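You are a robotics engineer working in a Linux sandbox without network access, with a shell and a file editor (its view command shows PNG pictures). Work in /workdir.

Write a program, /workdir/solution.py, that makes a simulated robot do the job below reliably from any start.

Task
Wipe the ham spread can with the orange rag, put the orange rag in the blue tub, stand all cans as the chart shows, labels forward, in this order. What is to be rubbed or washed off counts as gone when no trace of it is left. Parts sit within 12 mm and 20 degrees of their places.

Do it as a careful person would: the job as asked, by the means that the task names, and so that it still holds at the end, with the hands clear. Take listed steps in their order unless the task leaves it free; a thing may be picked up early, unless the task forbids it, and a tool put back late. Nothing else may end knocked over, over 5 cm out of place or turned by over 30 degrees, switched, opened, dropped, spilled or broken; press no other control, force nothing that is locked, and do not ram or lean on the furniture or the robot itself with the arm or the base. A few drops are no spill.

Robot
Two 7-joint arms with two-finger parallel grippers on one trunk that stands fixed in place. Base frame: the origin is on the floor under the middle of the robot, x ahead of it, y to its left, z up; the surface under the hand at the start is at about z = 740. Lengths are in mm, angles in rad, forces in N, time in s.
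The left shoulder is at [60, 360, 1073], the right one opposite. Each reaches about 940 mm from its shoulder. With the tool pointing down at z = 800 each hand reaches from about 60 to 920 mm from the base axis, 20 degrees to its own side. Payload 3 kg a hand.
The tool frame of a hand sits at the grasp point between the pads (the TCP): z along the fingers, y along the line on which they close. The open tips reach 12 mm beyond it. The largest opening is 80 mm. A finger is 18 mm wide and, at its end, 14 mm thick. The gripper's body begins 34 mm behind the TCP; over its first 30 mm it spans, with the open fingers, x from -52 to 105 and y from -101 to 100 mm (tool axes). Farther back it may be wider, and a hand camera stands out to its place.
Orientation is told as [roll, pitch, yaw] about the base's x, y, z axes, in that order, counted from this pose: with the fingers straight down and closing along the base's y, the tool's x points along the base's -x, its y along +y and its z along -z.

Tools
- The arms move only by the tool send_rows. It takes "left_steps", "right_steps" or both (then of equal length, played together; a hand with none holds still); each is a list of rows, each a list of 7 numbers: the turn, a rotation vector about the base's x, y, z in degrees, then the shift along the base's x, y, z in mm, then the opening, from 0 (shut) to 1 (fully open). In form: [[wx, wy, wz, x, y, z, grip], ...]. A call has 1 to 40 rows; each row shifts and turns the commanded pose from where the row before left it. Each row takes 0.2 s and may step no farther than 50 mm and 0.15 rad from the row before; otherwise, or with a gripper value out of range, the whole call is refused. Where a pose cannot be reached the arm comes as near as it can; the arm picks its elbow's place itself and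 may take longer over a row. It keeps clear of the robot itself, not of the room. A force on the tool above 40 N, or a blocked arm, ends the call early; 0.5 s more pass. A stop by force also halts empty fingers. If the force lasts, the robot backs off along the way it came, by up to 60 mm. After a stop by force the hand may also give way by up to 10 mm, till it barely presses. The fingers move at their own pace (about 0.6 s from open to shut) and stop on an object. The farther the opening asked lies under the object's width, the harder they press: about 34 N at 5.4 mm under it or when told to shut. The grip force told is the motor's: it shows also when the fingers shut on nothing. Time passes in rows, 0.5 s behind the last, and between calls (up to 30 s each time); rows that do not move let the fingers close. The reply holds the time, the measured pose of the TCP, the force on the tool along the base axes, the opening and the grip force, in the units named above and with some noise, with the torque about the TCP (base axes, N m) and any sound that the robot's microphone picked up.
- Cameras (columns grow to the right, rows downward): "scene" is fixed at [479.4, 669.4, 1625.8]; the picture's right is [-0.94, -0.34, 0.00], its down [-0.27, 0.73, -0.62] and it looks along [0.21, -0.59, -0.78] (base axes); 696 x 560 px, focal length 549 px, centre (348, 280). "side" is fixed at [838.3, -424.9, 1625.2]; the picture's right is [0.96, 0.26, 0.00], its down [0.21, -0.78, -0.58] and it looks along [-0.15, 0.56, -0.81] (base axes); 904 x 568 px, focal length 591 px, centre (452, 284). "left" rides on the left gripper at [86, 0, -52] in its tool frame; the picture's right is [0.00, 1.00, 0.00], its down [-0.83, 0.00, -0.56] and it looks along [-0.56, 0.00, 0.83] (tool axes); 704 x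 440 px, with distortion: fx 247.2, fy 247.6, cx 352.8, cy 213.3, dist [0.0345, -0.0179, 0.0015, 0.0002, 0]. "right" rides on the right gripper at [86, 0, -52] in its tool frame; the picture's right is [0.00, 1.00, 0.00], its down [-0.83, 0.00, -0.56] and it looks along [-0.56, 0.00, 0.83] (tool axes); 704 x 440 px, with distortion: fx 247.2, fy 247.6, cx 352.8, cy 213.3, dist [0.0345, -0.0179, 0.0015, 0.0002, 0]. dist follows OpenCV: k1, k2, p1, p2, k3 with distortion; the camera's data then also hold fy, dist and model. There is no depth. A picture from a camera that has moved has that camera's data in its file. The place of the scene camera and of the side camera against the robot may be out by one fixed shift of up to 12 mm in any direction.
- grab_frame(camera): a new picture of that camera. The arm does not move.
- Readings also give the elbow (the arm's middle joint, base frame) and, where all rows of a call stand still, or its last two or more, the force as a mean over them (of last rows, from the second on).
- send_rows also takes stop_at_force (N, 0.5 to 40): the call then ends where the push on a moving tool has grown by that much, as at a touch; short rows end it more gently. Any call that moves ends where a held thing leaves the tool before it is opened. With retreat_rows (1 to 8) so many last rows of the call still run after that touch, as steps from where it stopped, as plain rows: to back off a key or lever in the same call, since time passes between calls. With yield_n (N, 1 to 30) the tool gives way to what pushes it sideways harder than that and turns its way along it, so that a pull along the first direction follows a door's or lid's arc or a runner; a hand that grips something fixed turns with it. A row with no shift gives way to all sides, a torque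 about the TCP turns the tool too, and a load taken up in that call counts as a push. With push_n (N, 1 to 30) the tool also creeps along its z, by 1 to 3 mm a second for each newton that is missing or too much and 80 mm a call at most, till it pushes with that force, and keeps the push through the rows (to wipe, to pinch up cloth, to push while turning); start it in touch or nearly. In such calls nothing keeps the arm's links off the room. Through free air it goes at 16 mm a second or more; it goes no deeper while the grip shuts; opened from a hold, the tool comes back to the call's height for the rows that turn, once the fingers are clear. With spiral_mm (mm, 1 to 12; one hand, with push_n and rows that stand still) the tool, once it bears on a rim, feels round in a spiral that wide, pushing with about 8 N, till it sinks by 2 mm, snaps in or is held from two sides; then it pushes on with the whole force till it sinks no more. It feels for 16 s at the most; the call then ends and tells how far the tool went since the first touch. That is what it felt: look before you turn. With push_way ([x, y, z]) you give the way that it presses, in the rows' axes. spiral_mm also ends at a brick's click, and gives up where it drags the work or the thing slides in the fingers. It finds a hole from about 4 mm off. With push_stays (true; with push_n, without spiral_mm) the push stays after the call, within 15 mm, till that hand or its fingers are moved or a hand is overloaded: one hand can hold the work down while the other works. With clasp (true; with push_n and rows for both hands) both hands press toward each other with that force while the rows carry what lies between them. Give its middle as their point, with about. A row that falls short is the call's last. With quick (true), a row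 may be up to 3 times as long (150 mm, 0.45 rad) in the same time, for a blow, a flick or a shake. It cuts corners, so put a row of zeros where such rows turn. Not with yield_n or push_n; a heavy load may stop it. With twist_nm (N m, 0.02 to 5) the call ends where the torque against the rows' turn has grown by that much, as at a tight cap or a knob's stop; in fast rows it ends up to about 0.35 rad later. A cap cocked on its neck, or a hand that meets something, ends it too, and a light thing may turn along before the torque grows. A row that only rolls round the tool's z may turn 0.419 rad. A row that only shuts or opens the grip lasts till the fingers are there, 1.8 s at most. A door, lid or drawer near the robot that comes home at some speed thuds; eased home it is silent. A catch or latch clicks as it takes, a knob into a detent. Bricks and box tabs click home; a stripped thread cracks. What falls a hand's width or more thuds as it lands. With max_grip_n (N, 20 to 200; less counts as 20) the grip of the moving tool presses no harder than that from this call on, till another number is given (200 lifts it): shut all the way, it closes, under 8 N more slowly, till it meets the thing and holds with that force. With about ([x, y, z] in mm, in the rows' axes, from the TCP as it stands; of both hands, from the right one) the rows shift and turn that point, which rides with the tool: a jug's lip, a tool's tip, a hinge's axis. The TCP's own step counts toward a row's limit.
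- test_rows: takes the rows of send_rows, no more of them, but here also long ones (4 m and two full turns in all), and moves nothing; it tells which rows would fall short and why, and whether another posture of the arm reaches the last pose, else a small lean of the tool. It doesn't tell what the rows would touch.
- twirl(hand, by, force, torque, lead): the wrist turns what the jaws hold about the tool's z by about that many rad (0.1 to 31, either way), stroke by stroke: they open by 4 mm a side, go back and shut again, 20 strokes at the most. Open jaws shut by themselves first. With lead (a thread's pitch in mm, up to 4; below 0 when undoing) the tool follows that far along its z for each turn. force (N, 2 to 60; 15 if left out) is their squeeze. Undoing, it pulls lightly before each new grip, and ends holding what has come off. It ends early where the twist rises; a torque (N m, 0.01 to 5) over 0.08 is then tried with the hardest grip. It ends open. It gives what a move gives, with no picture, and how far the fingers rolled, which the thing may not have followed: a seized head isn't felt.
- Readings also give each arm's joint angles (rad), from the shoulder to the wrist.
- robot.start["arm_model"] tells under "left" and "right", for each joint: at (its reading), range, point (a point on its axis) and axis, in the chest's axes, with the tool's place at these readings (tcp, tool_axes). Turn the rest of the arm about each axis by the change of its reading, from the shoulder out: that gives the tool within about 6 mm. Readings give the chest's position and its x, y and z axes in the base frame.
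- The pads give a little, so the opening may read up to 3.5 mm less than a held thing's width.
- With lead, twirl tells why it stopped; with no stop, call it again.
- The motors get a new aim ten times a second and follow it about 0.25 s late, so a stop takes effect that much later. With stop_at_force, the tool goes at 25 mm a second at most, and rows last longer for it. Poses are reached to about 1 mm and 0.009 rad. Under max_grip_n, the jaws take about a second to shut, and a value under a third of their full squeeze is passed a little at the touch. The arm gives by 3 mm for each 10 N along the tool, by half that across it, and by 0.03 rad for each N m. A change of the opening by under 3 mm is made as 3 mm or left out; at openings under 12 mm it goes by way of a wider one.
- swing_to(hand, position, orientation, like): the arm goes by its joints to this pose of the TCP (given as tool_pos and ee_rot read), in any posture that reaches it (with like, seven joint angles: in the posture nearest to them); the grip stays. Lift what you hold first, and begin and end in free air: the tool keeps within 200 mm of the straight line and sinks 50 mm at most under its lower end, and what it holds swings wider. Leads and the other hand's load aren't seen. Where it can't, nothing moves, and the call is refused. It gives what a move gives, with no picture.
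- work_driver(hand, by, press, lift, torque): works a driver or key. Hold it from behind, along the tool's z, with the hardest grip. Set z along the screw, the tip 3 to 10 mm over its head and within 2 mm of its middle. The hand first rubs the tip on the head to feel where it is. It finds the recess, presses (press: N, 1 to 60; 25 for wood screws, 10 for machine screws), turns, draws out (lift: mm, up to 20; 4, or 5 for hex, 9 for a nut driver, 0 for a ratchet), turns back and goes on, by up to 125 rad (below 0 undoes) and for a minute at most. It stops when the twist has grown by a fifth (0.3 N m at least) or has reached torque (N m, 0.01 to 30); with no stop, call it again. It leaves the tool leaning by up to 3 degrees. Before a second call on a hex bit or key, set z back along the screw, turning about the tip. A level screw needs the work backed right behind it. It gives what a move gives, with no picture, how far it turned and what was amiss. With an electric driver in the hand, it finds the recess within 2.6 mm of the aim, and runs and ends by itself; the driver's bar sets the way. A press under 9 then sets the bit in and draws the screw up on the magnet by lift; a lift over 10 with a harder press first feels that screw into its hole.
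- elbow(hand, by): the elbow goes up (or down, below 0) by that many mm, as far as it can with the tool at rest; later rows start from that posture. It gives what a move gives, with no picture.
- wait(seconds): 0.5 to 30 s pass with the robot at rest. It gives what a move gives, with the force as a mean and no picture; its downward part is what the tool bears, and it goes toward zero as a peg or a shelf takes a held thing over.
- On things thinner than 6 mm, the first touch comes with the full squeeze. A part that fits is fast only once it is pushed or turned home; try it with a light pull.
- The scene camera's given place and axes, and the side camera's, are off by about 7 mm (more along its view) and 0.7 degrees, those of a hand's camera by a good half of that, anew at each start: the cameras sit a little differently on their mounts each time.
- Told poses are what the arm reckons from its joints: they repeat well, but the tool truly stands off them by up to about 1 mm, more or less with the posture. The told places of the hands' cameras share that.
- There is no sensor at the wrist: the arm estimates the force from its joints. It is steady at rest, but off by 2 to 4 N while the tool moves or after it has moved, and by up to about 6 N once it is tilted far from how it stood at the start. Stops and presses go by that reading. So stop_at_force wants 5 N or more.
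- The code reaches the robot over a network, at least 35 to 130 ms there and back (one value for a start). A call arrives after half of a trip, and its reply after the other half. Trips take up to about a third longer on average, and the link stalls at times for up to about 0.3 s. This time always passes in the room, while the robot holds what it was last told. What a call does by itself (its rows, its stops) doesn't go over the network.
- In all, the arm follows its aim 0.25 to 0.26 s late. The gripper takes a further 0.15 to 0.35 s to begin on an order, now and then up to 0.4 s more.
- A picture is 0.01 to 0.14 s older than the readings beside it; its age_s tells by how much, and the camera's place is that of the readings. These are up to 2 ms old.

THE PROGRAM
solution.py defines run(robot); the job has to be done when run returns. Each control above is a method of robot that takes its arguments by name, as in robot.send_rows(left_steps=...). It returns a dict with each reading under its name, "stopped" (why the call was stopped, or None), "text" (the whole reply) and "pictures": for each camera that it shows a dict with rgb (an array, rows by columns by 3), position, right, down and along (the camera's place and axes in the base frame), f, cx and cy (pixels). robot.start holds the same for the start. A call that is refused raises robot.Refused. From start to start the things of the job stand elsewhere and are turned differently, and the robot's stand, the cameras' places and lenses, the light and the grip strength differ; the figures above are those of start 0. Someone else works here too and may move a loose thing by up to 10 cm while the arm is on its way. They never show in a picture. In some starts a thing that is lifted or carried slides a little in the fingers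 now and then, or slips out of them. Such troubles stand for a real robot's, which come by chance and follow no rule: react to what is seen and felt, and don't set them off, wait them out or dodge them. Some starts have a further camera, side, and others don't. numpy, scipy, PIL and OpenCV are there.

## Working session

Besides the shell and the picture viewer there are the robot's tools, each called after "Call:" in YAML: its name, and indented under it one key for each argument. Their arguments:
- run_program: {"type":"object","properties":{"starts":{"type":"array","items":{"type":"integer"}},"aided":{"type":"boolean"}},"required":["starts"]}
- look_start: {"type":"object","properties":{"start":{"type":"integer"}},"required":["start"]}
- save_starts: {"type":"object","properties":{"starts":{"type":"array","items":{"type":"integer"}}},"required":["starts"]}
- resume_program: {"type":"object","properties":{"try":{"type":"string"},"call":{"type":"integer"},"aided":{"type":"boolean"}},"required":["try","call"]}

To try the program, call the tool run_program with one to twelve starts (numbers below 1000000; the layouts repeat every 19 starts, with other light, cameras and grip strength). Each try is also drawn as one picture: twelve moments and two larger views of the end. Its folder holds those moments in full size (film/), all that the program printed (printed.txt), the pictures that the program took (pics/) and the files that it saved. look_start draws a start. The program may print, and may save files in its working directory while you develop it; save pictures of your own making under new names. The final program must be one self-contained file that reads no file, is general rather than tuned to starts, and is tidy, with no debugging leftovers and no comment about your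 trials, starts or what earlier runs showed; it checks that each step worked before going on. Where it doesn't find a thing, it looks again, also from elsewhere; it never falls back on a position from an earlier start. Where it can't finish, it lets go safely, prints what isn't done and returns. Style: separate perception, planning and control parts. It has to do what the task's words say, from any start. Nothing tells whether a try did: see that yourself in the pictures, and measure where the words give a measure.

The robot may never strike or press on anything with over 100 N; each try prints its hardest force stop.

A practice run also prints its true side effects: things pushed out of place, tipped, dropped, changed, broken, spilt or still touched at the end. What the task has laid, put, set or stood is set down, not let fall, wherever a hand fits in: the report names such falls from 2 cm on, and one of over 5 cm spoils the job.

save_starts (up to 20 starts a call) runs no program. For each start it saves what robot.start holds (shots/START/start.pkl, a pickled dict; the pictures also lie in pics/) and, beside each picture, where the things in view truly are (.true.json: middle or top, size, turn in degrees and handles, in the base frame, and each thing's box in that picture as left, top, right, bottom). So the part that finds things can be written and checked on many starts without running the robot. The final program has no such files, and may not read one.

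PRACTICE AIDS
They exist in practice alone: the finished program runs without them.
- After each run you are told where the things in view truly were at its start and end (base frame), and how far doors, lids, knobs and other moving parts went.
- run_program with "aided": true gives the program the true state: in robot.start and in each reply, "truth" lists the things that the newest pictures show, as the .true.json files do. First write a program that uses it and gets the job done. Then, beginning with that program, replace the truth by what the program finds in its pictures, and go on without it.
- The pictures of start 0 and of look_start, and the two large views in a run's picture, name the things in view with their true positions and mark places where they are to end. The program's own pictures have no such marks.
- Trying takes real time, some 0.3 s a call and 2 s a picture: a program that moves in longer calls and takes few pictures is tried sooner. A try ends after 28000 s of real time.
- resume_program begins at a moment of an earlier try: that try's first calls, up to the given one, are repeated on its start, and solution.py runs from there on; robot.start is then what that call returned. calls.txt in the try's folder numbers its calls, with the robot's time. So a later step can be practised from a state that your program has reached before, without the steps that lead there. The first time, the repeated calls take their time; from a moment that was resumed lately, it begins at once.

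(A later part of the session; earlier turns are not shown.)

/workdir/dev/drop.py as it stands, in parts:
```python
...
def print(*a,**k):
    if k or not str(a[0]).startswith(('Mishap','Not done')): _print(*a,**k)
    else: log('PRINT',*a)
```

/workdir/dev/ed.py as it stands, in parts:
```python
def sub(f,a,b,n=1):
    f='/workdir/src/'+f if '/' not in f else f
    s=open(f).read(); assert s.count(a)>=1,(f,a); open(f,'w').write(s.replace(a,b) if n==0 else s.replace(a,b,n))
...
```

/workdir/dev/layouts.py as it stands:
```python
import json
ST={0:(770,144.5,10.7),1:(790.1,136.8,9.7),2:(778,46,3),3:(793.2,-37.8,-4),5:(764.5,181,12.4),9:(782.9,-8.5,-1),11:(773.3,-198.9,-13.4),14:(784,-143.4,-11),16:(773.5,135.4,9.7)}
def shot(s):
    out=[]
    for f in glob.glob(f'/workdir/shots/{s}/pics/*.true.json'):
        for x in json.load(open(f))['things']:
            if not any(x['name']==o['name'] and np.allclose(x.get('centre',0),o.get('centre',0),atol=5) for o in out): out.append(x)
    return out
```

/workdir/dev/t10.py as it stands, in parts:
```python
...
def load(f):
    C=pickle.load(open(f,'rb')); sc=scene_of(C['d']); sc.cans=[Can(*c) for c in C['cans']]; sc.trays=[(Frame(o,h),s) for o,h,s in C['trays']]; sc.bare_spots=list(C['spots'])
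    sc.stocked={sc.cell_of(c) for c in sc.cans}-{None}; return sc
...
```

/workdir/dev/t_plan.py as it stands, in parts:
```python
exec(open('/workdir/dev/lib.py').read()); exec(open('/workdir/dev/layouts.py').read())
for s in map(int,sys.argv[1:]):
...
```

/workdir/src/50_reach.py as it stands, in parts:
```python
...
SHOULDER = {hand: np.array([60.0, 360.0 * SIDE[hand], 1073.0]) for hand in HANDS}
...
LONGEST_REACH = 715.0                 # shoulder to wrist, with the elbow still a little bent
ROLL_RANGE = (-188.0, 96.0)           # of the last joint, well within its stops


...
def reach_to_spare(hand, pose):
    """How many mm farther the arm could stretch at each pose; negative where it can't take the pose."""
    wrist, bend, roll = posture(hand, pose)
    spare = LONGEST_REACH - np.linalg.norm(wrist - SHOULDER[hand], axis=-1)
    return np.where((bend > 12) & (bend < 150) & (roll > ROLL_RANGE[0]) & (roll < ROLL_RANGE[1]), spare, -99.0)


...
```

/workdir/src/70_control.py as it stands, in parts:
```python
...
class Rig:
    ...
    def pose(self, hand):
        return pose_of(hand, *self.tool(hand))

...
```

```bash
cd /workdir && cat src/60_moves.py src/75_looking.py
```

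```text
# ======================================================================================
# Planning: grips on a can
# ======================================================================================

YAW_STEP = 5.0
TILTS, DEPTHS = (0.0, 12, -12, 22, -22, 30, -30, 37, -37, 45, -45), (20.0, 15, 11)
GRIPS = np.meshgrid(np.arange(0, 360, YAW_STEP), TILTS, DEPTHS, indexing="ij")      # depth: of the TCP under the lid
MAX_GAP, STRAY_GAP, OPEN_GAP, RELEASE_GAP = 80.0, 70.0, 67.0, 62.0
PALM = 32.5                           # how far a can may reach behind the TCP
APPROACH, HOVER, LIFT = 42.0, 62.0, CAN_H + 15.0      # over a grip: to feel down from, to look from, to carry at
CLOSING_HAND, FIST = hand_points(STRAY_GAP, finger_points(2 * CAN_R + 2)), hand_points(0.0)


@dataclass(frozen=True, eq=False)
class Move:
    """A can taken by one hand at a pose, and set down as `goal` shows it."""
    hand: str
    can: Can
    pick: Pose
    goal: Can

    @property
    def held(self):
        return self.can.held_in((self.pick.position, self.pick.axes))

    @property
    def end(self):
        return resting_pose(self.hand, self.held, self.goal)

    def space(self):
        """Points of the hand where it comes down among the things."""
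        return np.vstack([placed(pose, CLOSING_HAND) for pose in (self.pick, self.end)])


@dataclass(frozen=True, eq=False)
class Shove(Move):
    """A lying can rolled or dragged to the goal under the shut fingers, which go from `pick` by `stroke`."""
    stroke: np.ndarray

    @property
    def end(self):
        return self.pick.shifted(self.stroke)

    def space(self):
        return placed(blend(self.pick, self.end, np.linspace(0, 1, 7)), FIST).reshape(-1, 3)


def resting_pose(hand, held, goal):
    """The pose of the hand that brings a held can (given in the tool's frame) to the goal(s)."""
    axes = goal.axes @ held.axes.T
    return pose_of(hand, goal.centre - axes @ held.centre, axes)


def pose_costs(hand, poses, obstacles, points, least_room, allowed=True):
    """How awkward it is to take or leave a can at each of the poses; infinite where it can't be done."""
    spare = np.minimum(reach_to_spare(hand, poses), reach_to_spare(hand, poses.raised(LIFT)))
    costs, fits = np.full(spare.shape, np.inf), (spare > 1.5) & allowed
    if fits.any():
        poses = poses[fits]
        wrist, _, roll = posture(hand, poses)
        room = np.minimum(obstacles.room(placed(poses, points)), obstacles.room(wrist[:, None]) - 60)
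        costs[fits] = np.where(room < least_room, np.inf,
                               np.abs(poses.tilt) / 15 * np.where(poses.tilt < 0, 1.3, 1.0) + np.abs(poses.bank) / 15
                               + 0.3 * np.maximum(10 - room, 0) + np.maximum(1.3 - spare[fits] / 20, 0) ** 2
                               + ((roll - np.mean(ROLL_RANGE)) / np.ptp(ROLL_RANGE) * 2) ** 4)
    return costs


def standing_grips(hand, foot, obstacles):
    """The poses of GRIPS on a can that stands at foot, and their costs."""
    yaw, tilt, depth = GRIPS
    poses = hand_pose(hand, foot + UP * (CAN_H - depth[..., None]), yaw, tilt)
    clears_palm = np.abs(level(tilt)[..., 1]) * CAN_R + level(tilt)[..., 0] * depth < PALM
    return poses, pose_costs(hand, poses, obstacles, hand_points(OPEN_GAP - 2), 3.5, clears_palm) + (20 - depth) / 8


def stray_grips(hand, can, obstacles):
    """Grips from all sides near both ends of a can in any pose, and their costs; a row for each slant to its axis."""
    slant, turn, shallow = (grid.reshape(len(grid), -1) for grid in np.meshgrid(
        np.arange(-180.0, 180.0, 15.0), np.arange(0.0, 360.0, 7.5), (0.0, 4.0, 8.0), indexing="ij"))
    height = np.where(np.abs(slant) <= 90, 1, -1) * (CAN_H / 2 - np.where(np.abs(wrap(2 * slant)) < 80, 19, 14))
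    offset = -level(turn) * (shallow * level(slant)[..., 1].round())[..., None]
    poses = pose_of(hand, can.world(height[..., None] * UP + offset), can.axes @ tool_axes(turn, slant))
    allowed = (np.abs(poses.bank) < 36) & (np.abs(poses.tilt) < 62)
    costs = [pose_costs(hand, poses.backed(by), obstacles, CLOSING_HAND, 1.5, allowed) for by in (0.0, APPROACH / 2, APPROACH)]
    return poses, np.max(costs, axis=0) + shallow / 5


# ======================================================================================
# Planning: which can goes where next
# ======================================================================================

REGRIP_COST, LAYING_COST = 2.5, 10.0
ROLL_STEP = 18.0                      # as far as a can rolls under the ends of the fingers


class Planner:
    """Finds the next move for a scene as it stands."""

    def __init__(self, scene, hands=HANDS):
        self.scene, self.hands, self.tables = scene, hands, {}

    def distrust(self, hand, poses):
        """A cost on poses like those at which something went wrong."""
        return sum(1.5 * (distance(poses.position, bad.position) < 15) * (np.abs(poses.yaw - bad.yaw) < 25)
                   * (1 + (np.abs(poses.tilt - bad.tilt) + np.abs(poses.bank - bad.bank) < 12))
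                   for bad_hand, bad in self.scene.bad_grips if bad_hand == hand)

    def grips(self, hand, can, foot):
        """Poses and costs of the grips on the can if it stood at foot."""
        key = (hand, can if distance(can.foot, foot) < 220 else None, tuple(np.round(foot)))
        if key not in self.tables:
            poses, costs = standing_grips(hand, foot, Obstacles(self.scene, but=can))
            self.tables[key] = poses, costs + self.distrust(hand, poses)
        return self.tables[key]

    def is_free(self, can, foot):
        return (self.scene.off_tub(foot) > CAN_R + 8
                and all(room_to_can(foot - UP * 500, other) > CAN_R + 2 for other in self.scene.cans_but(can)))

    def spots_for(self, can):
        scene = self.scene
        spots = scene.bare_spots + [scene.cell_foot(cell) for cell in scene.open_cells()]
        return [spot for spot in spots if self.is_free(can, spot)]

    def between(self, can, start, end):
        """Costs by hand, step of turn and grip of taking the standing can from one foot to another."""
        ends = [[self.grips(hand, can, foot)[1] for foot in (start, end)] for hand in self.hands]
        return np.array([[pick + np.roll(place, -steps, axis=0) for steps in range(len(pick))] for pick, place in ends])

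    def direct(self, can, foot, front, extra=0.0):
        """The best few moves that take a standing can to foot with its label toward front, with their costs."""
        costs = self.between(can, can.foot, foot)[:, round(wrap(front - can.front) / YAW_STEP)]
        for hand, table in zip(self.hands, costs):
            for index in zip(*np.unravel_index(np.argsort(table, axis=None)[:24:2], table.shape)):
                yield table[index] + extra, Move(hand, can, self.grips(hand, can, can.foot)[0][index],
                                                 Can.standing(foot, front, can.kind))

    def by_way_of(self, can, spot, foot=None):
        """Moves to a spot; with foot, they turn the can so that a second move can take it on to there."""
        first = self.between(can, can.foot, spot).min((0, 2, 3, 4))
        second = np.zeros_like(first)
        if foot is not None:
            onward = ndimage.maximum_filter1d(self.between(can, spot, foot).min((0, 2, 3, 4)), 3, mode="wrap")
            second = onward[(round((self.scene.forward - can.front) / YAW_STEP) - np.arange(len(first))) % len(first)]
        best = np.argmin(first + second)
        return self.direct(can, spot, can.front + best * YAW_STEP, second[best] + REGRIP_COST)

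    def can_carry(self, move):
        """Whether there is a way through the air for the move."""
        return isinstance(move, Shove) or route(move.hand, move.pick, move.end.raised(LIFT),
                                                Obstacles(self.scene, but=move.can),
                                                hand_points(2 * CAN_R, move.held.outline())) is not None

    def first_workable(self, candidates):
        """The cheapest of the moves that can be made, or None."""
        return first_found(move for cost, move in sorted(candidates, key=lambda candidate: candidate[0])
                           if np.isfinite(cost) and self.can_carry(move))

    def stocking_move(self):
        """A move toward filling the lowest open step that can be filled, or None."""
        scene = self.scene
        loose = [can for can in scene.standing_cans() if not scene.is_home(can)]
        for row in range(ROWS):
            jobs = [(can, scene.cell_foot(cell)) for cell in scene.open_cells() for can in loose
                    if cell[0] == row and can.kind == scene.wanted[cell] and self.is_free(can, scene.cell_foot(cell))]
            moves = [found for can, foot in jobs for found in self.direct(can, foot, scene.forward)]
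            move = self.first_workable(found for found in moves if found[0] < 2 * REGRIP_COST)
            if move is None:
                move = self.first_workable(moves + [found for can, foot in jobs for spot in self.spots_for(can)
                                                    for found in self.by_way_of(can, spot, foot)])
            if move:
                return move
        return None

    def clearing_move(self, can, spots):
        """A move that takes a standing can to one of the spots, or None."""
        return self.first_workable(found for spot in spots for found in self.by_way_of(can, spot))

    def resting_places(self, held, can):
        """Many goals for a held can: upright on a free spot if its lid can be on top, or else lying in a tray."""
        axis, yaws = held.axes[:, 2], np.arange(0.0, 360.0, 10.0)
        tilt = np.degrees(np.arctan2(-axis[0], -axis[2]))
        centres = [spot + UP * CAN_H / 2 for spot in self.spots_for(can)]
        if not -92 < tilt < 55:
            tilt -= 90 * np.sign(tilt)
            centres = [frame.world([*share * half, TRAY_Z + CAN_R]) for frame, half in self.scene.trays
                       for share in itertools.product((-0.35, 0.0, 0.35), repeat=2)]
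            centres += [spot + UP * CAN_R for spot in self.scene.bare_spots if spot[2] < TRAY_Z - 1]
            centres += [can.centre] if can and can.centre[2] < TRAY_Z + CAN_R + 2 else []
        return Can(np.repeat(np.reshape(centres, (-1, 3)), len(yaws), axis=0),
                   np.tile(tool_axes(yaws, tilt) @ between_pads(held).axes, (len(centres), 1, 1)))

    def lying_costs(self, goals, obstacles):
        """How awkward it would be to take each of many lying cans by its lid end."""
        axes = goals.axes[..., 2]
        return LAYING_COST + np.min([
            pose_costs(hand, hand_pose(hand, goals.centre + 30 * axes + 6 * UP, heading_of(-axes), np.full(len(axes), 30.0)),
                       obstacles, hand_points(MAX_GAP), 3.0) for hand in self.hands], axis=0).clip(max=LAYING_COST)

    def best_rest(self, hand, held, can=None):
        """The cost and the goal of the easiest way to set a held can down anywhere."""
        goals, obstacles = self.resting_places(held, can), Obstacles(self.scene, can, LOW_FLOOR)
        if not len(goals.centre):
            return np.inf, None
        poses = resting_pose(hand, held, goals)
        fits = Obstacles(self.scene, can, floor=0.0).room(placed(poses.raised(LIP_H + 2), held.outline(0.0))) > 1
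        costs = pose_costs(hand, poses, obstacles, hand_points(RELEASE_GAP), 3.0, fits) + self.distrust(hand, poses)
        if goals.axes[0, 2, 2] > 0.5:
            costs += goals.centre[:, 2] > TRAY_Z + CAN_H / 2 + 5          # rather not on the stand
        else:
            costs += self.lying_costs(goals, obstacles) + 2 * (goals.centre[:, 2] < TRAY_Z + CAN_R - 1)
        return costs.min(), Can(goals.centre[costs.argmin()], goals.axes[costs.argmin()], held.kind)

    def rescues(self, can, obstacles):
        """Moves that stand a stray can up or, failing that, lay it down handily in a tray; with their costs."""
        for hand in self.hands:
            poses, costs = stray_grips(hand, can, obstacles)
            for row, table in enumerate(costs + self.distrust(hand, poses)):
                if np.isfinite(table.min()):
                    move = Move(hand, can, poses[row, table.argmin()], can)
                    cost, goal = self.best_rest(hand, move.held, can)
                    if cost < 2 * LAYING_COST:
                        yield table.min() + cost, replace(move, goal=goal)

    def ways_out(self, can, fixtures):
        """For a can that lies too close to a wall to be gripped: shifts toward more room, each with its stroke."""
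        def has_room(shift):
            lying = replace(can, centre=can.centre + shift)
            return any(np.isfinite(stray_grips(hand, lying, fixtures)[1]).any() for hand in self.hands)

        def passes(shift):
            room = around.room(can.outline(-5.0) + np.linspace(0, shift, 40)[:, None])
            return room.min() > min(room[0], 0) - 1

        if abs(can.lean - 90) > 15 or has_room(0.0):
            return
        around, heading = Obstacles(self.scene, can, floor=0.0), heading_of(can.axes[:, 2])
        askew = wrap(4 * (self.scene.stand.heading - heading)) / 4
        askew *= abs(askew) < 20                                    # it may slide along the stand
        for turn in (-90, 90, askew, askew + 180):
            rolls, step = abs(turn) == 90, ROLL_STEP * level(heading + turn)
            counts = [count for count in range(1, 4 if rolls else 15) if passes((count - 0.9 * (not rolls)) * step)]
            enough = first_found(count for count in counts if has_room(count * step))
            if enough:
                drag = min(enough + 1, counts[-1], 4) * step
                yield (step, 2 * step) if rolls else (drag, drag)

    def shoves(self, can, ways_out, obstacles):
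        """Moves that shove a lying can along the ways out, with their costs."""
        for (shift, stroke), hand, along in itertools.product(ways_out, self.hands, (0, -12, 12, -24, 24)):
            rolled = stroke - shift
            touch = can.centre + along * can.axes[:, 2] + UP * (CAN_R + 12) - rolled / 2
            pose, cost = easiest_pose(hand, touch, obstacles, FIST, HOVER, heading_of(shift) if rolled.any() else None,
                                      tilts=(0, 15, -15, 30, -30, 40), stroke=stroke)
            goal = can.nudged(shift, np.degrees(np.cross(UP, rolled) / CAN_R))
            if np.isfinite(cost):
                yield cost + abs(along) / 12 + np.linalg.norm(stroke) / 30, Shove(hand, can, pose, goal, stroke)

    def unbarring_move(self, barred):
        """A move that takes away one of the standing cans that bar the easiest of the given moves, or None."""
        def bars(can, move):
            return room_to_can(move.space(), can).min() < 4

        ways = [(cost, way, [can for can in self.scene.standing_cans() if bars(can, way)]) for cost, way in barred]
        for _, way, barring in sorted(ways, key=lambda found: found[0] + LAYING_COST * len(found[2]))[:4]:
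            spots = [spot for spot in self.spots_for(None)
                     if distance(spot, way.goal.centre) > 150 and not bars(Can.standing(spot), way)]
            moves = [self.clearing_move(can, spots) for can in barring]
            if 0 < len(moves) <= len(spots) and all(moves):
                return moves[0]
        return None

    def rescue_move(self, can):
        """A move that takes up a stray can or makes room for that; or None."""
        def moves(among):
            return self.shoves(can, ways_out, among) if ways_out else self.rescues(can, among)

        obstacles = Obstacles(self.scene, can, LOW_FLOOR)
        fixtures = obstacles.without(self.scene.standing_cans())
        ways_out = list(self.ways_out(can, fixtures))
        return self.first_workable(moves(obstacles)) or self.unbarring_move(moves(fixtures))

    def next_rescue(self):
        """A move toward standing up a stray can, the uppermost first; or None."""
        strays = [can for can in self.scene.cans if can.kind != NO_KIND and not self.scene.stands_firm(can)]
        return first_found(map(self.rescue_move, sorted(strays, key=lambda can: -can.centre[2])))

    def next_move(self):
        """First pick up strays, then stock the stand; if it is blocked, take wrong cans out of it."""
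        scene = self.scene
        misplaced = [can for can in scene.standing_cans() if scene.cell_of(can) and not scene.is_home(can)]
        spots = [spot for spot in scene.bare_spots if self.is_free(None, spot)]
        return (self.next_rescue() or self.stocking_move()
                or first_found(self.clearing_move(can, spots) for can in misplaced))


# ======================================================================================
# Control: getting about and looking
# ======================================================================================

PARKED = np.array([450.0, 420.0, 1060.0])
USUAL_STAND = np.array([780.0, 0.0])
# Poses of the left hand for a look round (the right one mirrors them): place, yaw and tilt.
LOOK_ROUND = [((560, 250, 1010), 0, 0), ((620, 380, 980), -40, 15), ((700, 330, 1000), -100, 0),
              ((690, 200, 1000), -175, -15), ((680, 40, 980), -45, 10), ((640, 120, 970), 30, -10),
              ((690, 160, 1000), 70, 0)]
SHELF_LOOKS = [((-110, 40, 945), -10, 20), ((-70, 130, 960), -25, 15)]      # the same, in the stand's frame
CHART_LOOKS = [(0, -20, 1110), (-50, 60, 1090), (-50, -100, 1090), (-90, 0, 1130)]
RAG_TRAVEL_Z = OVER_CANS + HANGING_RAG[:, 2].max() + 2
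RAG_HEIGHTS = TABLE_Z + np.array([10.0, 35.0, 65.0, 95.0])


def other_hand(hand):
    return HANDS[1 - HANDS.index(hand)]


class Surveyor:
    """Moves one hand at a time over the table, with the other one parked, and keeps the scene up to date."""

    def __init__(self, robot):
        self.rig = Rig(robot)
        self.scene = None
        self.rag_hand = None
        self.held = {}                # hand: the can in it, in the tool's frame
        self.parked = set()
        self.rounds = 0

    def empty_hands(self):
        return [hand for hand in HANDS if hand != self.rag_hand]

    def points(self, hand):
        """The hand with what it carries."""
        load = self.held[hand].outline() if hand in self.held else HANGING_RAG if hand == self.rag_hand else ()
        return hand_points(self.rig.gap(hand), load)

    def way_to(self, hand, goal):
        return route(hand, self.rig.pose(hand), goal, Obstacles(self.scene), self.points(hand))

    def go(self, hand, goal):
        legs = self.way_to(hand, goal)
        if legs is None:
            raise Mishap(f"there is no clear way for the {hand} hand")
        self.parked.discard(hand)
        if self.rig.twist(hand) > 0.65:
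            self.rig.raise_elbow(hand)
        self.rig.follow(hand, legs, CARRY_PACE if hand in self.held or hand == self.rag_hand else FREE_PACE)

    def park(self, hand):
        """Take the hand out of the way, and bring its arm back into the usual posture."""
        if hand in self.parked:
            return
        rig, rest = self.rig, hand_pose(hand, PARKED * [1, SIDE[hand], 1], 0.0, 0.0)
        try:
            self.go(hand, rest)
        except FellShort:
            rig.swing_to(hand, rest)
        if rig.twist(hand) > 0.3:
            rig.swing_to(hand, rest)
        self.parked.add(hand)

    def travel(self, hand, goal):
        self.park(other_hand(hand))
        self.go(hand, goal)

    def look(self, hand):
        """A picture, with a rag that hangs from the hand blanked out."""
        view = self.rig.look(hand)
        if hand == self.rag_hand:
            return view.without([placed(replace(self.rig.pose(hand), tilt=0.0, bank=0.0), HANGING_RAG)])
        return view

    def looks_from(self, hand, poses):
        """Pictures from those of the poses that the hand can get to."""
        self.park(other_hand(hand))
        views = []
        for pose in poses:
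            lowest = RAG_TRAVEL_Z if hand == self.rag_hand else 0.0
            pose = within_reach(hand, pose.at_height(max(pose.position[2], lowest)), 6.0)
            if self.way_to(hand, pose):
                self.go(hand, pose)
                views.append(self.look(hand))
        return views

    def look_round(self):
        """Pictures of the whole table, from somewhat other places each time."""
        shift = np.zeros(3)
        if self.scene is not None:
            shift[:2] = 0.8 * (self.scene.stand.origin - USUAL_STAND)
        views = []
        for hand in sorted(HANDS, key=lambda hand: hand in self.parked):
            mirror, poses = np.array([1, SIDE[hand], 1]), []
            for count, (place, yaw, tilt) in enumerate(LOOK_ROUND):
                usual = mirror * place
                place = usual + shift + 25 * min(self.rounds, 1) * level(137.0 * (self.rounds + count))
                poses.append(hand_pose(hand, place, SIDE[hand] * yaw + bearing(hand, place) - bearing(hand, usual), tilt))
            if self.scene is not None and any(self.scene.cell_of(can) for can in self.scene.cans):
                stand = self.scene.stand
                poses += [hand_pose(hand, stand.world(mirror * place), stand.heading + SIDE[hand] * yaw, tilt)
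                          for place, yaw, tilt in SHELF_LOOKS]
            views += self.looks_from(hand, poses)
        self.rounds += 1
        return views

    def survey(self):
        """Look at everything afresh."""
        views = self.look_round()
        if self.scene is None:
            stand = calibrate(views, self.rig.mounts) > 150 and find_stand(views)
            if not stand:
                raise Mishap("the can stand is not to be seen")
            self.scene = Scene(stand, Frame(stand.world([CHART_BEHIND - 30, 0, 0])[:2], stand.heading))
        scene = self.scene
        scene.tub = find_tub(views, Plan(*WORK_AREA, 2.5)) or scene.tub
        if scene.tub is None:
            raise Mishap("the tub is not to be seen")
        if scene.wanted is None:
            self.study_chart()
        self.locate_cans(views)
        scene.trays = scene.trays or find_trays(scene)
        if self.rag_hand is None:
            self.locate_rag(views, Plan(*WORK_AREA, 3.0), RAG_HEIGHTS)

    def locate_cans(self, views):
        """Find the cans; if one is missing, look closely at unread labels and at where cans stood before."""
        scene = self.scene
        before, scene.cans = scene.cans, find_cans(views, scene)
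        if scene.missing_kinds(scene.cans):
            doubtful = [can for can in scene.cans if can.kind == NO_KIND]
            gone = [old for old in before if all(distance(old.centre, can.centre) > 50 for can in scene.cans)]
            scene.cans += gone
            for can in doubtful + gone:
                views = views + self.close_look(can.centre + UP * 104, -30.0, (20, 10, 30, 0, 37))
            scene.cans = find_cans(views, scene)

    def close_look(self, point, beyond, tilts):
        """A picture, or none, taken by the empty hand that gets most easily to about that point."""
        options = [(*easiest_pose(hand, point, Obstacles(self.scene), self.points(hand), past=(beyond, 0.0),
                                  tilts=tilts), hand) for hand in self.empty_hands()]
        pose, _, hand = min(options, key=lambda option: option[1] + (option[2] in self.parked))
        return self.looks_from(hand, [pose])

    def locate_rag(self, views, plan, heights):
        scene = self.scene
        scene.rag, overhang = rag_in_tub(views, scene.tub)
        scene.overhang = overhang if scene.rag else np.inf
        scene.rag = scene.rag or find_rag(views, plan, heights)

    def study_chart(self):
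        stand = self.scene.stand
        hand = "left" if stand.origin[1] > 0 else "right"
        for place in CHART_LOOKS:
            for view in self.looks_from(hand, [hand_pose(hand, stand.world(place), stand.heading, 50.0)]):
                found = read_chart(view, stand)
                if found:
                    self.scene.chart, self.scene.wanted = found
                    return
        raise Mishap("the chart can't be read")
```

```bash
cd /workdir && cat src/80_rag.py src/85_cans.py; cat dev/tail.py; cat dev/sum.sh
```

```text
# ======================================================================================
# Control: work with the rag
# ======================================================================================

PINCH_GAP, DROP_GAP, LEAST_RAG_GAP = 60.0, 40.0, 1.2
CLEAN = 0.028


def laps_round(radii):
    """Shifts that lead round a point, one lap for each radius, and begin and end at it."""
    laps = np.linspace(0, len(radii) + 0.5, 16 * len(radii) + 9)
    radius = np.interp(laps, [0, *(np.arange(len(radii))[:, None] + [0.3, 1.1]).ravel(), laps[-1]],
                       [0, *np.repeat(radii, 2), 0])
    return np.diff(radius[:, None] * level(360 * laps), axis=0)


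class Wiper(Surveyor):
    """Takes up the rag, wipes a lid with it and lays it in the tub."""

    def pinch_pose(self, hand, rag):
        obstacles = Obstacles(self.scene, floor=TABLE_Z - 30)
        obstacles.blocks = [block for block in obstacles.blocks if block.room(rag.middle * [1, 1, 0]) > 25]
        return easiest_pose(hand, rag.middle + UP * 12, obstacles, hand_points(PINCH_GAP), 200.0, rag.heading)

    def rub_pose(self, hand, can):
        return easiest_pose(hand, can.lid + UP * 20, Obstacles(self.scene), hand_points(5.0), 150.0)

    def tub_pose(self, hand):
        tub = self.scene.tub
        return easiest_pose(hand, tub.world([0, 0, TUB_FLOOR + 22]), Obstacles(replace(self.scene, tub=None), floor=0.0),
                            hand_points(DROP_GAP), 220.0, tub.heading, tilts=(0, 10, -10, 20))

    def peer_at(self, hand, point):
        """Pictures of a point past the rag that hangs from the hand: past one side, then past the other."""
        poses = [easiest_pose(hand, np.append(point[:2], RAG_TRAVEL_Z), Obstacles(self.scene), self.points(hand),
                              past=(65.0, side), tilts=(-10, 0, -20, -30)) for side in (-125.0, 125.0)]
        for pose, cost in sorted(poses, key=lambda found: found[1]):
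            if np.isfinite(cost):
                yield from self.looks_from(hand, [pose])

    def take_rag(self, can=None):
        """Pinch up the rag with the hand that best reaches it, the tub and the can to be wiped."""
        rig, scene = self.rig, self.scene
        if scene.rag is None:
            raise Mishap("the rag is not to be seen")
        hand = min(HANDS, key=lambda hand: min(self.pinch_pose(hand, scene.rag)[1], 50) + min(self.tub_pose(hand)[1], 20)
                   + (min(self.rub_pose(hand, can)[1], 20) if can else 0))
        rig.set_jaws(hand, PINCH_GAP)
        for _ in range(3):
            pose, cost = self.pinch_pose(hand, scene.rag)
            if not np.isfinite(cost):
                raise Mishap("the rag is out of reach")
            self.travel(hand, pose.at_height(max(pose.position[2] + 50, OVER_CANS + 45)))
            before = scene.rag
            self.locate_rag([self.look(hand)], Plan.around(before.middle, 220, 2.0), [before.middle[2]])
            if scene.rag is None:
                raise Mishap("the rag is no longer where it was")
            if np.linalg.norm(scene.rag.middle - before.middle) < 20:
                break
        rig.shift_to(hand, pose.raised(35.0))
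        rig.feel_down(hand, TABLE_Z + 8, 6.0)
        if rig.pinch(hand) < LEAST_RAG_GAP:
            raise Mishap("the fingers missed the rag")
        if before.middle[2] < TABLE_Z + 15 and scene.off_tub(before.middle) > 0:
            scene.bare_spots.append(np.append(before.middle[:2], TABLE_Z))
        self.rag_hand, scene.rag, scene.overhang = hand, None, np.inf
        rig.shift_to(hand, within_reach(hand, pose.at_height(RAG_TRAVEL_Z)), CARRY_PACE)

    def check_rag_held(self):
        if self.rig.gap(self.rag_hand) < LEAST_RAG_GAP:
            self.rag_hand = None
            raise Mishap("the rag has slipped out of the fingers")

    def inspect_lid(self, can, views):
        """The can as the first view of its whole lid shows it, and how much smear is on the lid."""
        for view in views:
            seen = find_again(can, self.scene.cans, view)
            smear = smear_on(seen, view) if seen else None
            if smear is not None:
                self.scene.update(can, seen)
                return seen, smear
        raise Mishap(f"the {can.name} is no longer where it was")

    def rub(self, hand, can, radii):
        rig = self.rig
        pose, cost = self.rub_pose(hand, can)
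        if not np.isfinite(cost):
            raise Mishap(f"the {can.name} is out of the rag's reach")
        self.travel(hand, pose.at_height(RAG_TRAVEL_Z))
        rig.shift_to(hand, pose.raised(18.0), (15.0, 5.0))
        if not rig.feel_down(hand, can.lid[2] + 8, 5.0):
            raise Mishap(f"the rag did not meet the {can.name}")
        rig.stroke(hand, laps_round(radii))
        rig.shift_to(hand, pose.at_height(RAG_TRAVEL_Z), CARRY_PACE)

    def wipe(self, can):
        """Rub the can's lid until no smear shows on it."""
        if self.rag_hand is None:
            self.take_rag(can)
        hand = self.rag_hand
        can, _ = self.inspect_lid(can, self.peer_at(hand, can.lid))
        for _ in range(3):
            self.check_rag_held()
            self.rub(hand, can, (12, 6, 14, 9, 12))
            can, smear = self.inspect_lid(can, self.peer_at(hand, can.lid))
            if smear < CLEAN:
                return
        raise Mishap(f"the smear on the {can.name} does not come off")

    def lid_is_clean(self, can):
        """Look at the lid from close by, with an empty hand."""
        return self.inspect_lid(can, self.close_look(can.lid + UP * 55, -10.0, (-10, 0, -20, 10, 20)))[1] < CLEAN

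    def lay_rag_in_tub(self):
        """Let the rag down into the tub, circling so that its corners slip off the rim, and look how it lies."""
        rig, scene = self.rig, self.scene
        if self.rag_hand is None:
            self.take_rag()
        hand = self.rag_hand
        middle = scene.tub.world([0, 0, TUB_TOP])
        nearby = Plan.around(middle, 240, 2.0)
        tub = first_found(find_tub([view], nearby) for view in self.peer_at(hand, middle))
        if tub is None:
            raise Mishap("the tub is no longer where it was")
        scene.tub = tub
        pose, cost = self.tub_pose(hand)
        if not np.isfinite(cost):
            raise Mishap("the tub is out of reach")
        self.travel(hand, pose.at_height(RAG_TRAVEL_Z))
        self.check_rag_held()
        rig.shift_to(hand, pose.raised(45.0), (14.0, 5.0))
        rig.send(hand, [(0, 0, 0, *shift) for shift in (laps_round([1.0]) * [22, 30, 0]) @ turn_z(tub.heading).T])
        rig.feel_down(hand, pose.position[2], 6.0)
        rig.set_jaws(hand, DROP_GAP)
        self.rag_hand = None
        rig.shift_to(hand, pose.at_height(OVER_CANS + 40), (20.0, 5.0))
        views = self.looks_from(hand, [easiest_pose(hand, middle + UP * 150, Obstacles(scene), self.points(hand), 0.0,
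                                                    tub.heading + 90, (beyond, 0.0), (-20, -10, -30))[0]
                                       for beyond in (10.0, 90.0)])
        scene.tub = find_tub(views, nearby) or tub
        self.locate_rag(views, nearby, RAG_HEIGHTS)


# ======================================================================================
# Control: work with the cans
# ======================================================================================

HELD_GAP = 2 * CAN_R - 0.6
TOUCH_FORCE = 5.0


class Stocker(Wiper):
    """Also takes up cans and sets them down."""

    def look_at(self, hand, can):
        """The can under the hand as a new picture shows it."""
        scene = self.scene
        seen = (find_again if scene.stands_firm(can) else find_stray_again)(can, scene.cans_but(can), self.look(hand))
        if seen is None:
            raise Mishap(f"the {can.name} is not where it should be")
        scene.update(can, seen)
        return seen

    def approach(self, move):
        """Bring the open hand over the can."""
        rig, scene, hand = self.rig, self.scene, move.hand
        self.park(other_hand(hand))
        gap = OPEN_GAP - 3 * bool(scene.cell_of(move.can)) if scene.stands_firm(move.can) else STRAY_GAP
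        if abs(rig.gap(hand) - gap) > 2:
            rig.set_jaws(hand, gap)
        self.travel(hand, within_reach(hand, move.pick.backed(APPROACH).raised(HOVER - APPROACH)))

    def shove(self, can, pose, move):
        """Roll or drag a lying can under the ends of the shut fingers."""
        rig, hand = self.rig, move.hand
        rig.set_jaws(hand, 0.0)
        rig.shift_to(hand, pose.raised(12.0))
        if not rig.feel_down(hand, pose.position[2] - 6, TOUCH_FORCE):
            raise Mishap(f"the fingers did not meet the {can.name}")
        count = round(np.linalg.norm(move.stroke) / 3)
        rig.stroke(hand, [move.stroke / count] * count + [np.zeros(3)] * 2)
        rig.shift_to(hand, rig.pose(hand).raised(HOVER), CARRY_PACE)
        rig.set_jaws(hand, STRAY_GAP)
        self.scene.update(can, move.goal)
        self.look_at(hand, move.goal)

    def grasp(self, hand, can, pose):
        rig = self.rig
        rig.shift_to(hand, pose.backed(APPROACH))
        if rig.feel_along(hand, pose.position - pose.backed(APPROACH).position, 9.0):
            raise Mishap(f"the fingers met something on their way down to the {can.name}")
        if abs(rig.set_jaws(hand, 0.0) - HELD_GAP) > 2.5:
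            raise Mishap(f"the fingers did not close on the {can.name}")
        self.held[hand] = between_pads(replace(can, match=0.0).held_in(rig.tool(hand)))
        self.scene.take(can)
        self.look_at_held(hand, 0.0 if self.scene.stands_firm(can) else 4.0)

    def look_at_held(self, hand, doubt):
        """Find how the can lies in the hand now."""
        self.held[hand] = fit_held(self.held[hand], self.look(hand), doubt)

    def pose_for(self, hand, goal):
        """The pose that brings the held can to the goal, if the hand can take it."""
        pose = resting_pose(hand, self.held[hand], goal)
        room = Obstacles(self.scene, floor=LOW_FLOOR).room(placed(pose, hand_points(RELEASE_GAP)))
        if room < 0 or reach_to_spare(hand, pose) < -5:
            self.scene.bad_grips.append((hand, pose))
            raise Mishap(f"the {goal.name} lies askew in the fingers")
        return pose

    def lower(self, hand, goal):
        """Let the held can down till it touches, looking twice how it lies in the hand. Returns the pose aimed at."""
        rig = self.rig
        for height, end, force in ((LIFT, 24.0, 12.0), (24.0, -9.0, TOUCH_FORCE)):
            self.look_at_held(hand, 3.0)
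            pose = self.pose_for(hand, goal)
            rig.shift_to(hand, pose.raised(height), (20.0, 5.0))
            if rig.feel_down(hand, pose.position[2] + end, force):
                return pose
        self.scene.bad_grips.append((hand, pose))
        raise Mishap(f"the {goal.name} found nothing to rest on")

    def place(self, hand, goal):
        """Set the held can down as the goal shows it, and see that it stays there."""
        rig, scene = self.rig, self.scene
        for miss in (0.0, -3.0, 3.0):
            self.travel(hand, self.pose_for(hand, goal).raised(LIFT))
            pose = self.lower(hand, goal.nudged(miss * level(scene.stand.heading), (0, 0, 0)))
            too_high = rig.tool(hand)[0][2] - pose.position[2]
            if not LIP_H - 1.2 < too_high < 2 * LIP_H:              # else it rests on a lip: try again beside it
                break
        if too_high > LIP_H - 1.2:
            scene.cans.append(replace(goal, kind=NO_KIND))          # something unseen is in the way
            raise Mishap(f"the {goal.name} does not go down into its place")
        rig.set_jaws(hand, RELEASE_GAP)
        del self.held[hand]
        scene.put(goal)
        rig.shift_to(hand, within_reach(hand, pose.raised(HOVER)), CARRY_PACE)
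        self.look_at(hand, goal)

    def put_aside(self, hand):
        """Set the held can down wherever that is easiest."""
        cost, goal = Planner(self.scene).best_rest(hand, self.held[hand])
        if not np.isfinite(cost):
            raise Mishap(f"there is no free spot for the {self.held[hand].name}")
        self.place(hand, goal)

    def carry_out(self, move):
        """Make the move, unless a close look shows that the can has shifted and it has to be planned anew."""
        scene, hand = self.scene, move.hand
        try:
            self.approach(move)
            can = self.look_at(hand, move.can)
            if max(distance(can.foot, move.can.foot), distance(can.lid, move.can.lid)) > 7:
                return
            pose = move.pick.shifted(can.centre - move.can.centre)
            if isinstance(move, Shove):
                self.shove(can, pose, move)
                return
            self.grasp(hand, can, pose)
        except Mishap:
            scene.bad_grips.append((hand, move.pick))
            raise
        if scene.stands_firm(move.can):
            self.place(hand, move.goal)
        else:
            self.put_aside(hand)

    def free_hands(self):
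        """After a mishap: set down a can that is still held, and open fingers that hold nothing."""
        rig = self.rig
        for hand in HANDS:
            if hand == self.rag_hand and rig.gap(hand) < LEAST_RAG_GAP:
                self.rag_hand = None
            if hand in self.held and abs(rig.set_jaws(hand, 0.0) - HELD_GAP) < 4:
                self.look_at_held(hand, 4.0)
                self.put_aside(hand)
            if hand in self.held:                       # keep clear of where it fell, until it has been seen
                self.scene.cans.append(replace(self.held.pop(hand).carried_by(rig.tool(hand)), kind=NO_KIND))
            if hand != self.rag_hand and rig.opening[hand] == 0:
                rig.set_jaws(hand, OPEN_GAP)

    def let_go(self, hand):
        """Set down what the hand still holds on whatever is under it."""
        rig, start = self.rig, self.rig.pose(hand)
        if hand in self.held or hand == self.rag_hand:
            rig.feel_down(hand, TABLE_Z + 30, 6.0)
            rig.set_jaws(hand, RELEASE_GAP)
            self.held.pop(hand, None)
            self.rag_hand = None if hand == self.rag_hand else self.rag_hand
            rig.shift_to(hand, start)


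# ---- development recorder
import pickle as _pk, time as _tm, traceback as _tb, sys as _sys
np.set_printoptions(precision=1,suppress=True,linewidth=200)
_PICS=[]; _M=[]; _LOG=open('log.txt','w')
def log(*a): print(*a,file=_LOG,flush=True)
def _rec(self,hand):
    r=self.robot.grab_frame(camera=hand); p=dict(r['pictures'][hand]); f=_sys._getframe(1); names=[]
    while f and len(names)<3:
        if not f.f_code.co_name.startswith(('<','_')) and f.f_code.co_name not in('look','looks_from','inspect_lid'): names.append(f.f_code.co_name)
        f=f.f_back
    p.update(cam=hand,tag='survey' if names[0]=='look_round' else names[0],truth=r.get('truth'),state={k:v for k,v in self.readings.items() if k not in('pictures','text','truth','arm_model')})
    ok,buf=cv2.imencode('.jpg',p['rgb'],[cv2.IMWRITE_JPEG_QUALITY,93,cv2.IMWRITE_JPEG_SAMPLING_FACTOR,cv2.IMWRITE_JPEG_SAMPLING_FACTOR_444]); q=dict(p,rgb=None,png=buf); _PICS.append(q); self.truth=r.get('truth'); _M[:]=[self.mounts]
    log('  pic',len(_PICS)-1,hand,p['tag'],self.readings['time_s'])
    return View(p,hand,self.tool(hand),self.gap(hand),self.mounts[hand])
Rig.look=_rec
_send=Rig.send; _N=[0]
def _send2(self,hand,steps,**o):
    out=_send(self,hand,steps,**o); r=self.readings; _R[:]=[self]
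    if out or o or len(steps)==1: log('  send',hand,len(steps),o,r['time_s'],r[hand+'_tool_pos'],'F',r[hand+'_ft_force'],'gap',r[hand+'_finger_gap'],out and out[:200])
    ex=[l for l in r['text'].split('\n') if not l.startswith(('left','right','chest','time')) and l.strip() and (not out or l[:30] not in out and out[:30] not in l)]
    if ex: log('  text',ex)
    return out
Rig.send=_send2; _R=[]
def _true(can):
    t=getattr(_R[0],'truth',None) if _R else None
    t=[x for x in (t or []) if x['name'].endswith(' can')]
    if not t or can is None: return ''
    x=min(t,key=lambda x:np.linalg.norm(can.centre-x['centre']))
    return f"err {can.centre-x['centre']} front {wrap(can.front-x['yaw']+90):.0f} lean {can.lean:.1f}/{x['tilt']} {'' if x['name']==can.name else x['name']}"
def _wrap(name,show):
    f=globals()[name]
    def g(*a,**k):
        out=f(*a,**k); log('  '+name,show(out,*a)); return out
    globals()[name]=g
_wrap('find_again',lambda o,*a: o and f"{o.name} {o.centre} moved {o.centre-a[0].centre} m {o.match:.2f} {_true(o)}")
_wrap('find_stray_again',lambda o,*a: o and f"{o.name} {o.centre} moved {o.centre-a[0].centre} axis {np.round(o.axes[:,2],2).tolist()} m {o.match:.2f} {_true(o)}")
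_wrap('find_stray',lambda o,*a: o and f"{o.name} {o.centre} axis {np.round(o.axes[:,2],2).tolist()} m {o.match:.2f}")
_wrap('find_trays',lambda o,*a: [(f.origin,round(f.heading),h) for f,h in o])
_wrap('fit_held',lambda o,*a: f"moved {o.centre-a[0].centre} spin {wrap(o.front-a[0].front):.1f} m {o.match:.2f} {_true(o.carried_by(a[1].tool))}")
_wrap('smear_on',lambda o,*a: o and round(o,3))
_wrap('find_rag',lambda o,*a: o and (o.middle,round(o.heading),len(o.covered)))
_wrap('rag_in_tub',lambda o,*a: (o[0] and (o[0].middle,len(o[0].covered)),o[1]))
_wrap('find_tub',lambda o,*a: o and (o.origin,o.heading))
_wrap('find_cans',lambda o,*a: f"{len(o)} "+' '.join(f"{c.kind}:{c.centre}{c.front:.0f}/{c.match:.2f}"+(f"L{c.lean:.0f}" if c.lean>2 else '') for c in o))
for _n in('raise_elbow','swing_to'):
    def _mk(n,f):
        def g(self,hand,*a):
            q=self.twist(hand); p=self.tool(hand)[0]; f(self,hand,*a); log('  '+n,hand,q,'->',self.twist(hand),self.tool(hand)[0]-p,self.readings['stopped'])
        return g
    setattr(Rig,_n,_mk(_n,getattr(Rig,_n)))
_co0=Stocker.carry_out
def _co1(self,m):
    e=m.end
    log('MOVE',f"{m.hand} {'SHOVE '+str(m.stroke) if isinstance(m,Shove) else ''}{m.can.name} {m.can.centre} L{m.can.lean:.0f} -> {self.scene.cell_of(m.goal) or m.goal.centre} L{m.goal.lean:.0f} yaw {m.pick.yaw:.0f}->{e.yaw:.0f} tilt {m.pick.tilt:.0f}->{e.tilt:.0f} bank {m.pick.bank:.0f} held {m.held.centre}"); return _co0(self,m)
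Stocker.carry_out=_co1
_mi=Mishap.__init__
def _mi2(self,*a): _mi(self,*a); log('MISHAP',*a)
Mishap.__init__=_mi2
_S=[]
_sv=Surveyor.survey
def _sv2(self):
    _sv(self); s=self.scene; f=lambda f:(f.origin,f.heading)
    _S.append(dict(pic=len(_PICS),cans=[(c.centre,c.axes,c.kind,c.match) for c in s.cans],stocked=set(s.stocked),bare=list(s.bare_spots)))
    _pk.dump(dict(stand=f(s.stand),tub=f(s.tub),chart=f(s.chart),trays=[(f(a),h) for a,h in s.trays],states=_S),open('scene.pkl','wb'))
Surveyor.survey=_sv2
_run=run
def run(robot):
    try: _run(robot)
    except Exception: log(_tb.format_exc()); print(_tb.format_exc()[-400:])
    finally:
        _pk.dump(_PICS,open('pics.pkl','wb'))
        if _M: np.save('mounts.npy',np.array([_M[0]['left'],_M[0]['right']]))
#!/bin/bash
# trouble summary of runs
for d in "$@"; do echo == $d; grep -nE "^(MOVE|MISHAP|DROP|Trace|  File|[A-Za-z]*Error)|find_stray" $d/log.txt | grep -vE "L0 -> \(., .\) L0|MISHAP dropped|MISHAP no can that" | sed -E 's/ cpu .*//; s/ held .*//; s/ can / /; s/  +/ /g; s/ None \[\]//' | cut -c1-170 | awk '{k=$0; sub(/^[0-9]+:/,"",k); gsub(/[0-9.-]+/,"",k); c[k]++; if (c[k]<=3 || k ~ /MOVE [lr]|DROP|again/) print}' | head -${N:-40}; done
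```

```bash
cd /workdir && ls runs | tail -30 && ls runs/015_start209 && ls shots | head -30 && python3 - <<'E'
import json,glob
f=glob.glob('shots/*/pics/*scene*.true.json')[0]
d=json.load(open(f)); print(f, type(d), list(d)[:10] if isinstance(d,dict) else '')
t=d['things'] if isinstance(d,dict) and 'things' in d else d
for x in (t if isinstance(t,list) else t.items()):
    s=json.dumps(x)
    if ' can"' not in s: print(s[:400])
E
cat dev/ed.py
```

```text
011_start136
011_start140
011_start144
011_start147
011_start153
012_start160
012_start161
012_start162
012_start163
013_start160
013_start161
013_start163
013_start164
013_start165
013_start166
013_start167
013_start168
014_start165
015_start200
015_start201
015_start202
015_start203
015_start204
015_start205
015_start206
015_start207
015_start208
015_start209
015_start210
015_start211
calls.txt
film
film.png
log.txt
mounts.npy
pics
pics.pkl
printed.txt
scene.pkl
solution.py
0
1
10
11
12
13
14
15
16
17
18
19
2
3
4
5
6
7
8
9
shots/3/pics/000_scene.true.json <class 'dict'> ['time_s', 'things']
{"name": "orange rag", "centre": [616.0, 46.0, 750.0], "corners": [[574.0, -51.0, 754.0], [685.0, 56.0, 743.0], [631.0, 149.0, 749.0], [567.0, -47.0, 750.0]], "top_z": 769.0, "own_corners": [[631.0, 149.0, 749.0], [685.0, 56.0, 743.0], [574.0, -51.0, 754.0], [675.0, 6.0, 752.0]], "lies_open": 0.54, "box": [277, 237, 336, 322]}
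{"name": "rag tub", "top": [603.0, -128.0, 744.0], "size": [144.0, 94.0], "yaw": -90.0}
{"name": "blue tub", "centre": [603.0, -128.0, 760.0], "size": [150.0, 100.0, 40.0], "yaw": -90.0, "tilt": 0, "foot_top_z": [740.0, 780.0], "box": [286, 305, 369, 401]}
def sub(f,a,b,n=1):
    f='/workdir/src/'+f if '/' not in f else f
    s=open(f).read(); assert s.count(a)>=1,(f,a); open(f,'w').write(s.replace(a,b) if n==0 else s.replace(a,b,n))
def between(f,start,end,new):
    f='/workdir/src/'+f if '/' not in f else f
    s=open(f).read(); i=s.index(start); j=s.index(end,i) if end else len(s); open(f,'w').write(s[:i]+new+s[j:])
```

```bash
cd /workdir && python3 - <<'E'
import json,glob,collections
c=collections.Counter()
for f in glob.glob('shots/*/pics/*.true.json'):
    for x in json.load(open(f))['things']: c[x['name']]+=1
print(c)
E
python3 - <<'E'
import sys; sys.path.insert(0,'/workdir/dev')
from ed import *
sub('50_reach.py','''    spare = LONGEST_REACH - np.linalg.norm(wrist - SHOULDER[hand], axis=-1)
    return np.where((bend > 12) & (bend < 150) & (roll > ROLL_RANGE[0]) & (roll < ROLL_RANGE[1]), spare, -99.0)
''','''    to_stop = np.min([bend - BEND_RANGE[0], BEND_RANGE[1] - bend, roll - ROLL_RANGE[0], ROLL_RANGE[1] - roll], axis=0)
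    return np.minimum(LONGEST_REACH - np.linalg.norm(wrist - SHOULDER[hand], axis=-1), 3 * to_stop)
''')
sub('50_reach.py','''"""How many mm farther the arm could stretch at each pose; negative where it can't take the pose."""''','''"""About how many mm each pose lies within the arm's length and the wrist's ranges; negative beyond them."""''')
sub('50_reach.py','''ROLL_RANGE = (-188.0, 96.0)           # of the last joint, well within its stops
''','''BEND_RANGE = (12.0, 150.0)            # of the wrist
ROLL_RANGE = (-188.0, 96.0)           # of the last joint, well within its stops
''')
E
cat dev/t_plan.py; grep -n "overhang\|rag_in_tub" runs/015_start202/log.txt | head -20
```

```text
Counter({'tomato paste can': 240, 'herring can': 240, 'cream corn can': 160, 'coconut cream can': 160, 'ham spread can': 80, 'orange rag': 80, 'rag tub': 80, 'chicken loaf can': 80, 'blue tub': 56, 'right delivery tray': 52, 'left delivery tray': 44})
exec(open('/workdir/dev/lib.py').read()); exec(open('/workdir/dev/layouts.py').read())
for s in map(int,sys.argv[1:]):
    rng=np.random.default_rng(s); T=shot(s%19); tub=[x for x in T if x['name']=='rag tub'][0]; tub=Frame(np.array(tub['top'][:2]),tub['yaw']+90)
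    st=Frame(np.array(ST[s%19][:2]),ST[s%19][2]) if s%19 in ST else Frame(tub.world([182,90,0])[:2],tub.heading-1)
    ch=Frame(st.world([rng.uniform(223,278),rng.uniform(-100,100),0])[:2],st.heading+rng.uniform(-12,12))
    cans=[Can.standing([*x['centre'][:2],744],x['yaw']-90+(rng.uniform(0,360) if s>18 else 0),KINDS.index(x['name'][:-4])) for x in T if ' can' in x['name']]
    if s>18:
        for side in (1,-1):
            d=np.r_[rng.uniform(-15,20),0,0]
            for c in cans:
                if side*st.local(c.centre)[1]>0: c.centre=c.centre+d
    sc=Scene(st,ch,dict(zip(CELLS,[2,2,2,0,5,3,3,3,1,1,4,4])),tub,cans=cans)
    sc.bare_spots=[np.r_[[x for x in T if x['name']=='orange rag'][0]['centre'][:2],740.]]
    sc.trays=find_trays(sc)
    out=[]; t=time.time()
    while sc.open_cells() and len(out)<25:
        mv=Planner(sc).next_move()
        if mv is None: print('STUCK',sc.open_cells(),[(c.kind,c.centre[:2].round()) for c in sc.cans if not sc.is_home(c)]); break
        new=mv.goal; sc.take(mv.can); sc.put(new); c=sc.cell_of(new); dep=mv.can.lid[2]-mv.pick.position[2]
        out.append(f"{mv.hand[0]}{mv.can.kind}>{'%d%d'%c if c else ''}{'' if sc.is_home(new) else '*'}"+(f" t{mv.pick.tilt:.0f}" if mv.pick.tilt else '')+(f" d{dep:.0f}" if dep<19.5 else ''))
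    print(s,f'{time.time()-t:.0f}s',len(out),'|'.join(out),flush=True)
21:  rag_in_tub (None, 0.0)
25:  rag_in_tub (None, 0.0)
41:  pic 19 right lay_rag_in_tub 156.5
42:  pic 20 right lay_rag_in_tub 158.2
44:  rag_in_tub ((array([610.7, -61. , 760. ]), 1856), np.float64(0.0))
270:  rag_in_tub ((array([612. , -59.7, 760. ]), 1893), np.float64(12.0))
273:  rag_in_tub ((array([610. , -62.9, 760. ]), 1728), np.float64(0.0))
280:  pic 100 right lay_rag_in_tub 647.8
281:  pic 101 right lay_rag_in_tub 649.5
283:  rag_in_tub ((array([609.9, -53.9, 760. ]), 1820), np.float64(36.0))
286:  rag_in_tub ((array([609. , -54.3, 760. ]), 1738), np.float64(0.0))
293:  pic 104 right lay_rag_in_tub 686.3
294:  pic 105 right lay_rag_in_tub 688.0
296:  rag_in_tub ((array([606.6, -53.9, 760. ]), 1871), np.float64(0.0))
338:  rag_in_tub ((array([607.9, -50.9, 760. ]), 1868), np.float64(0.0))
```

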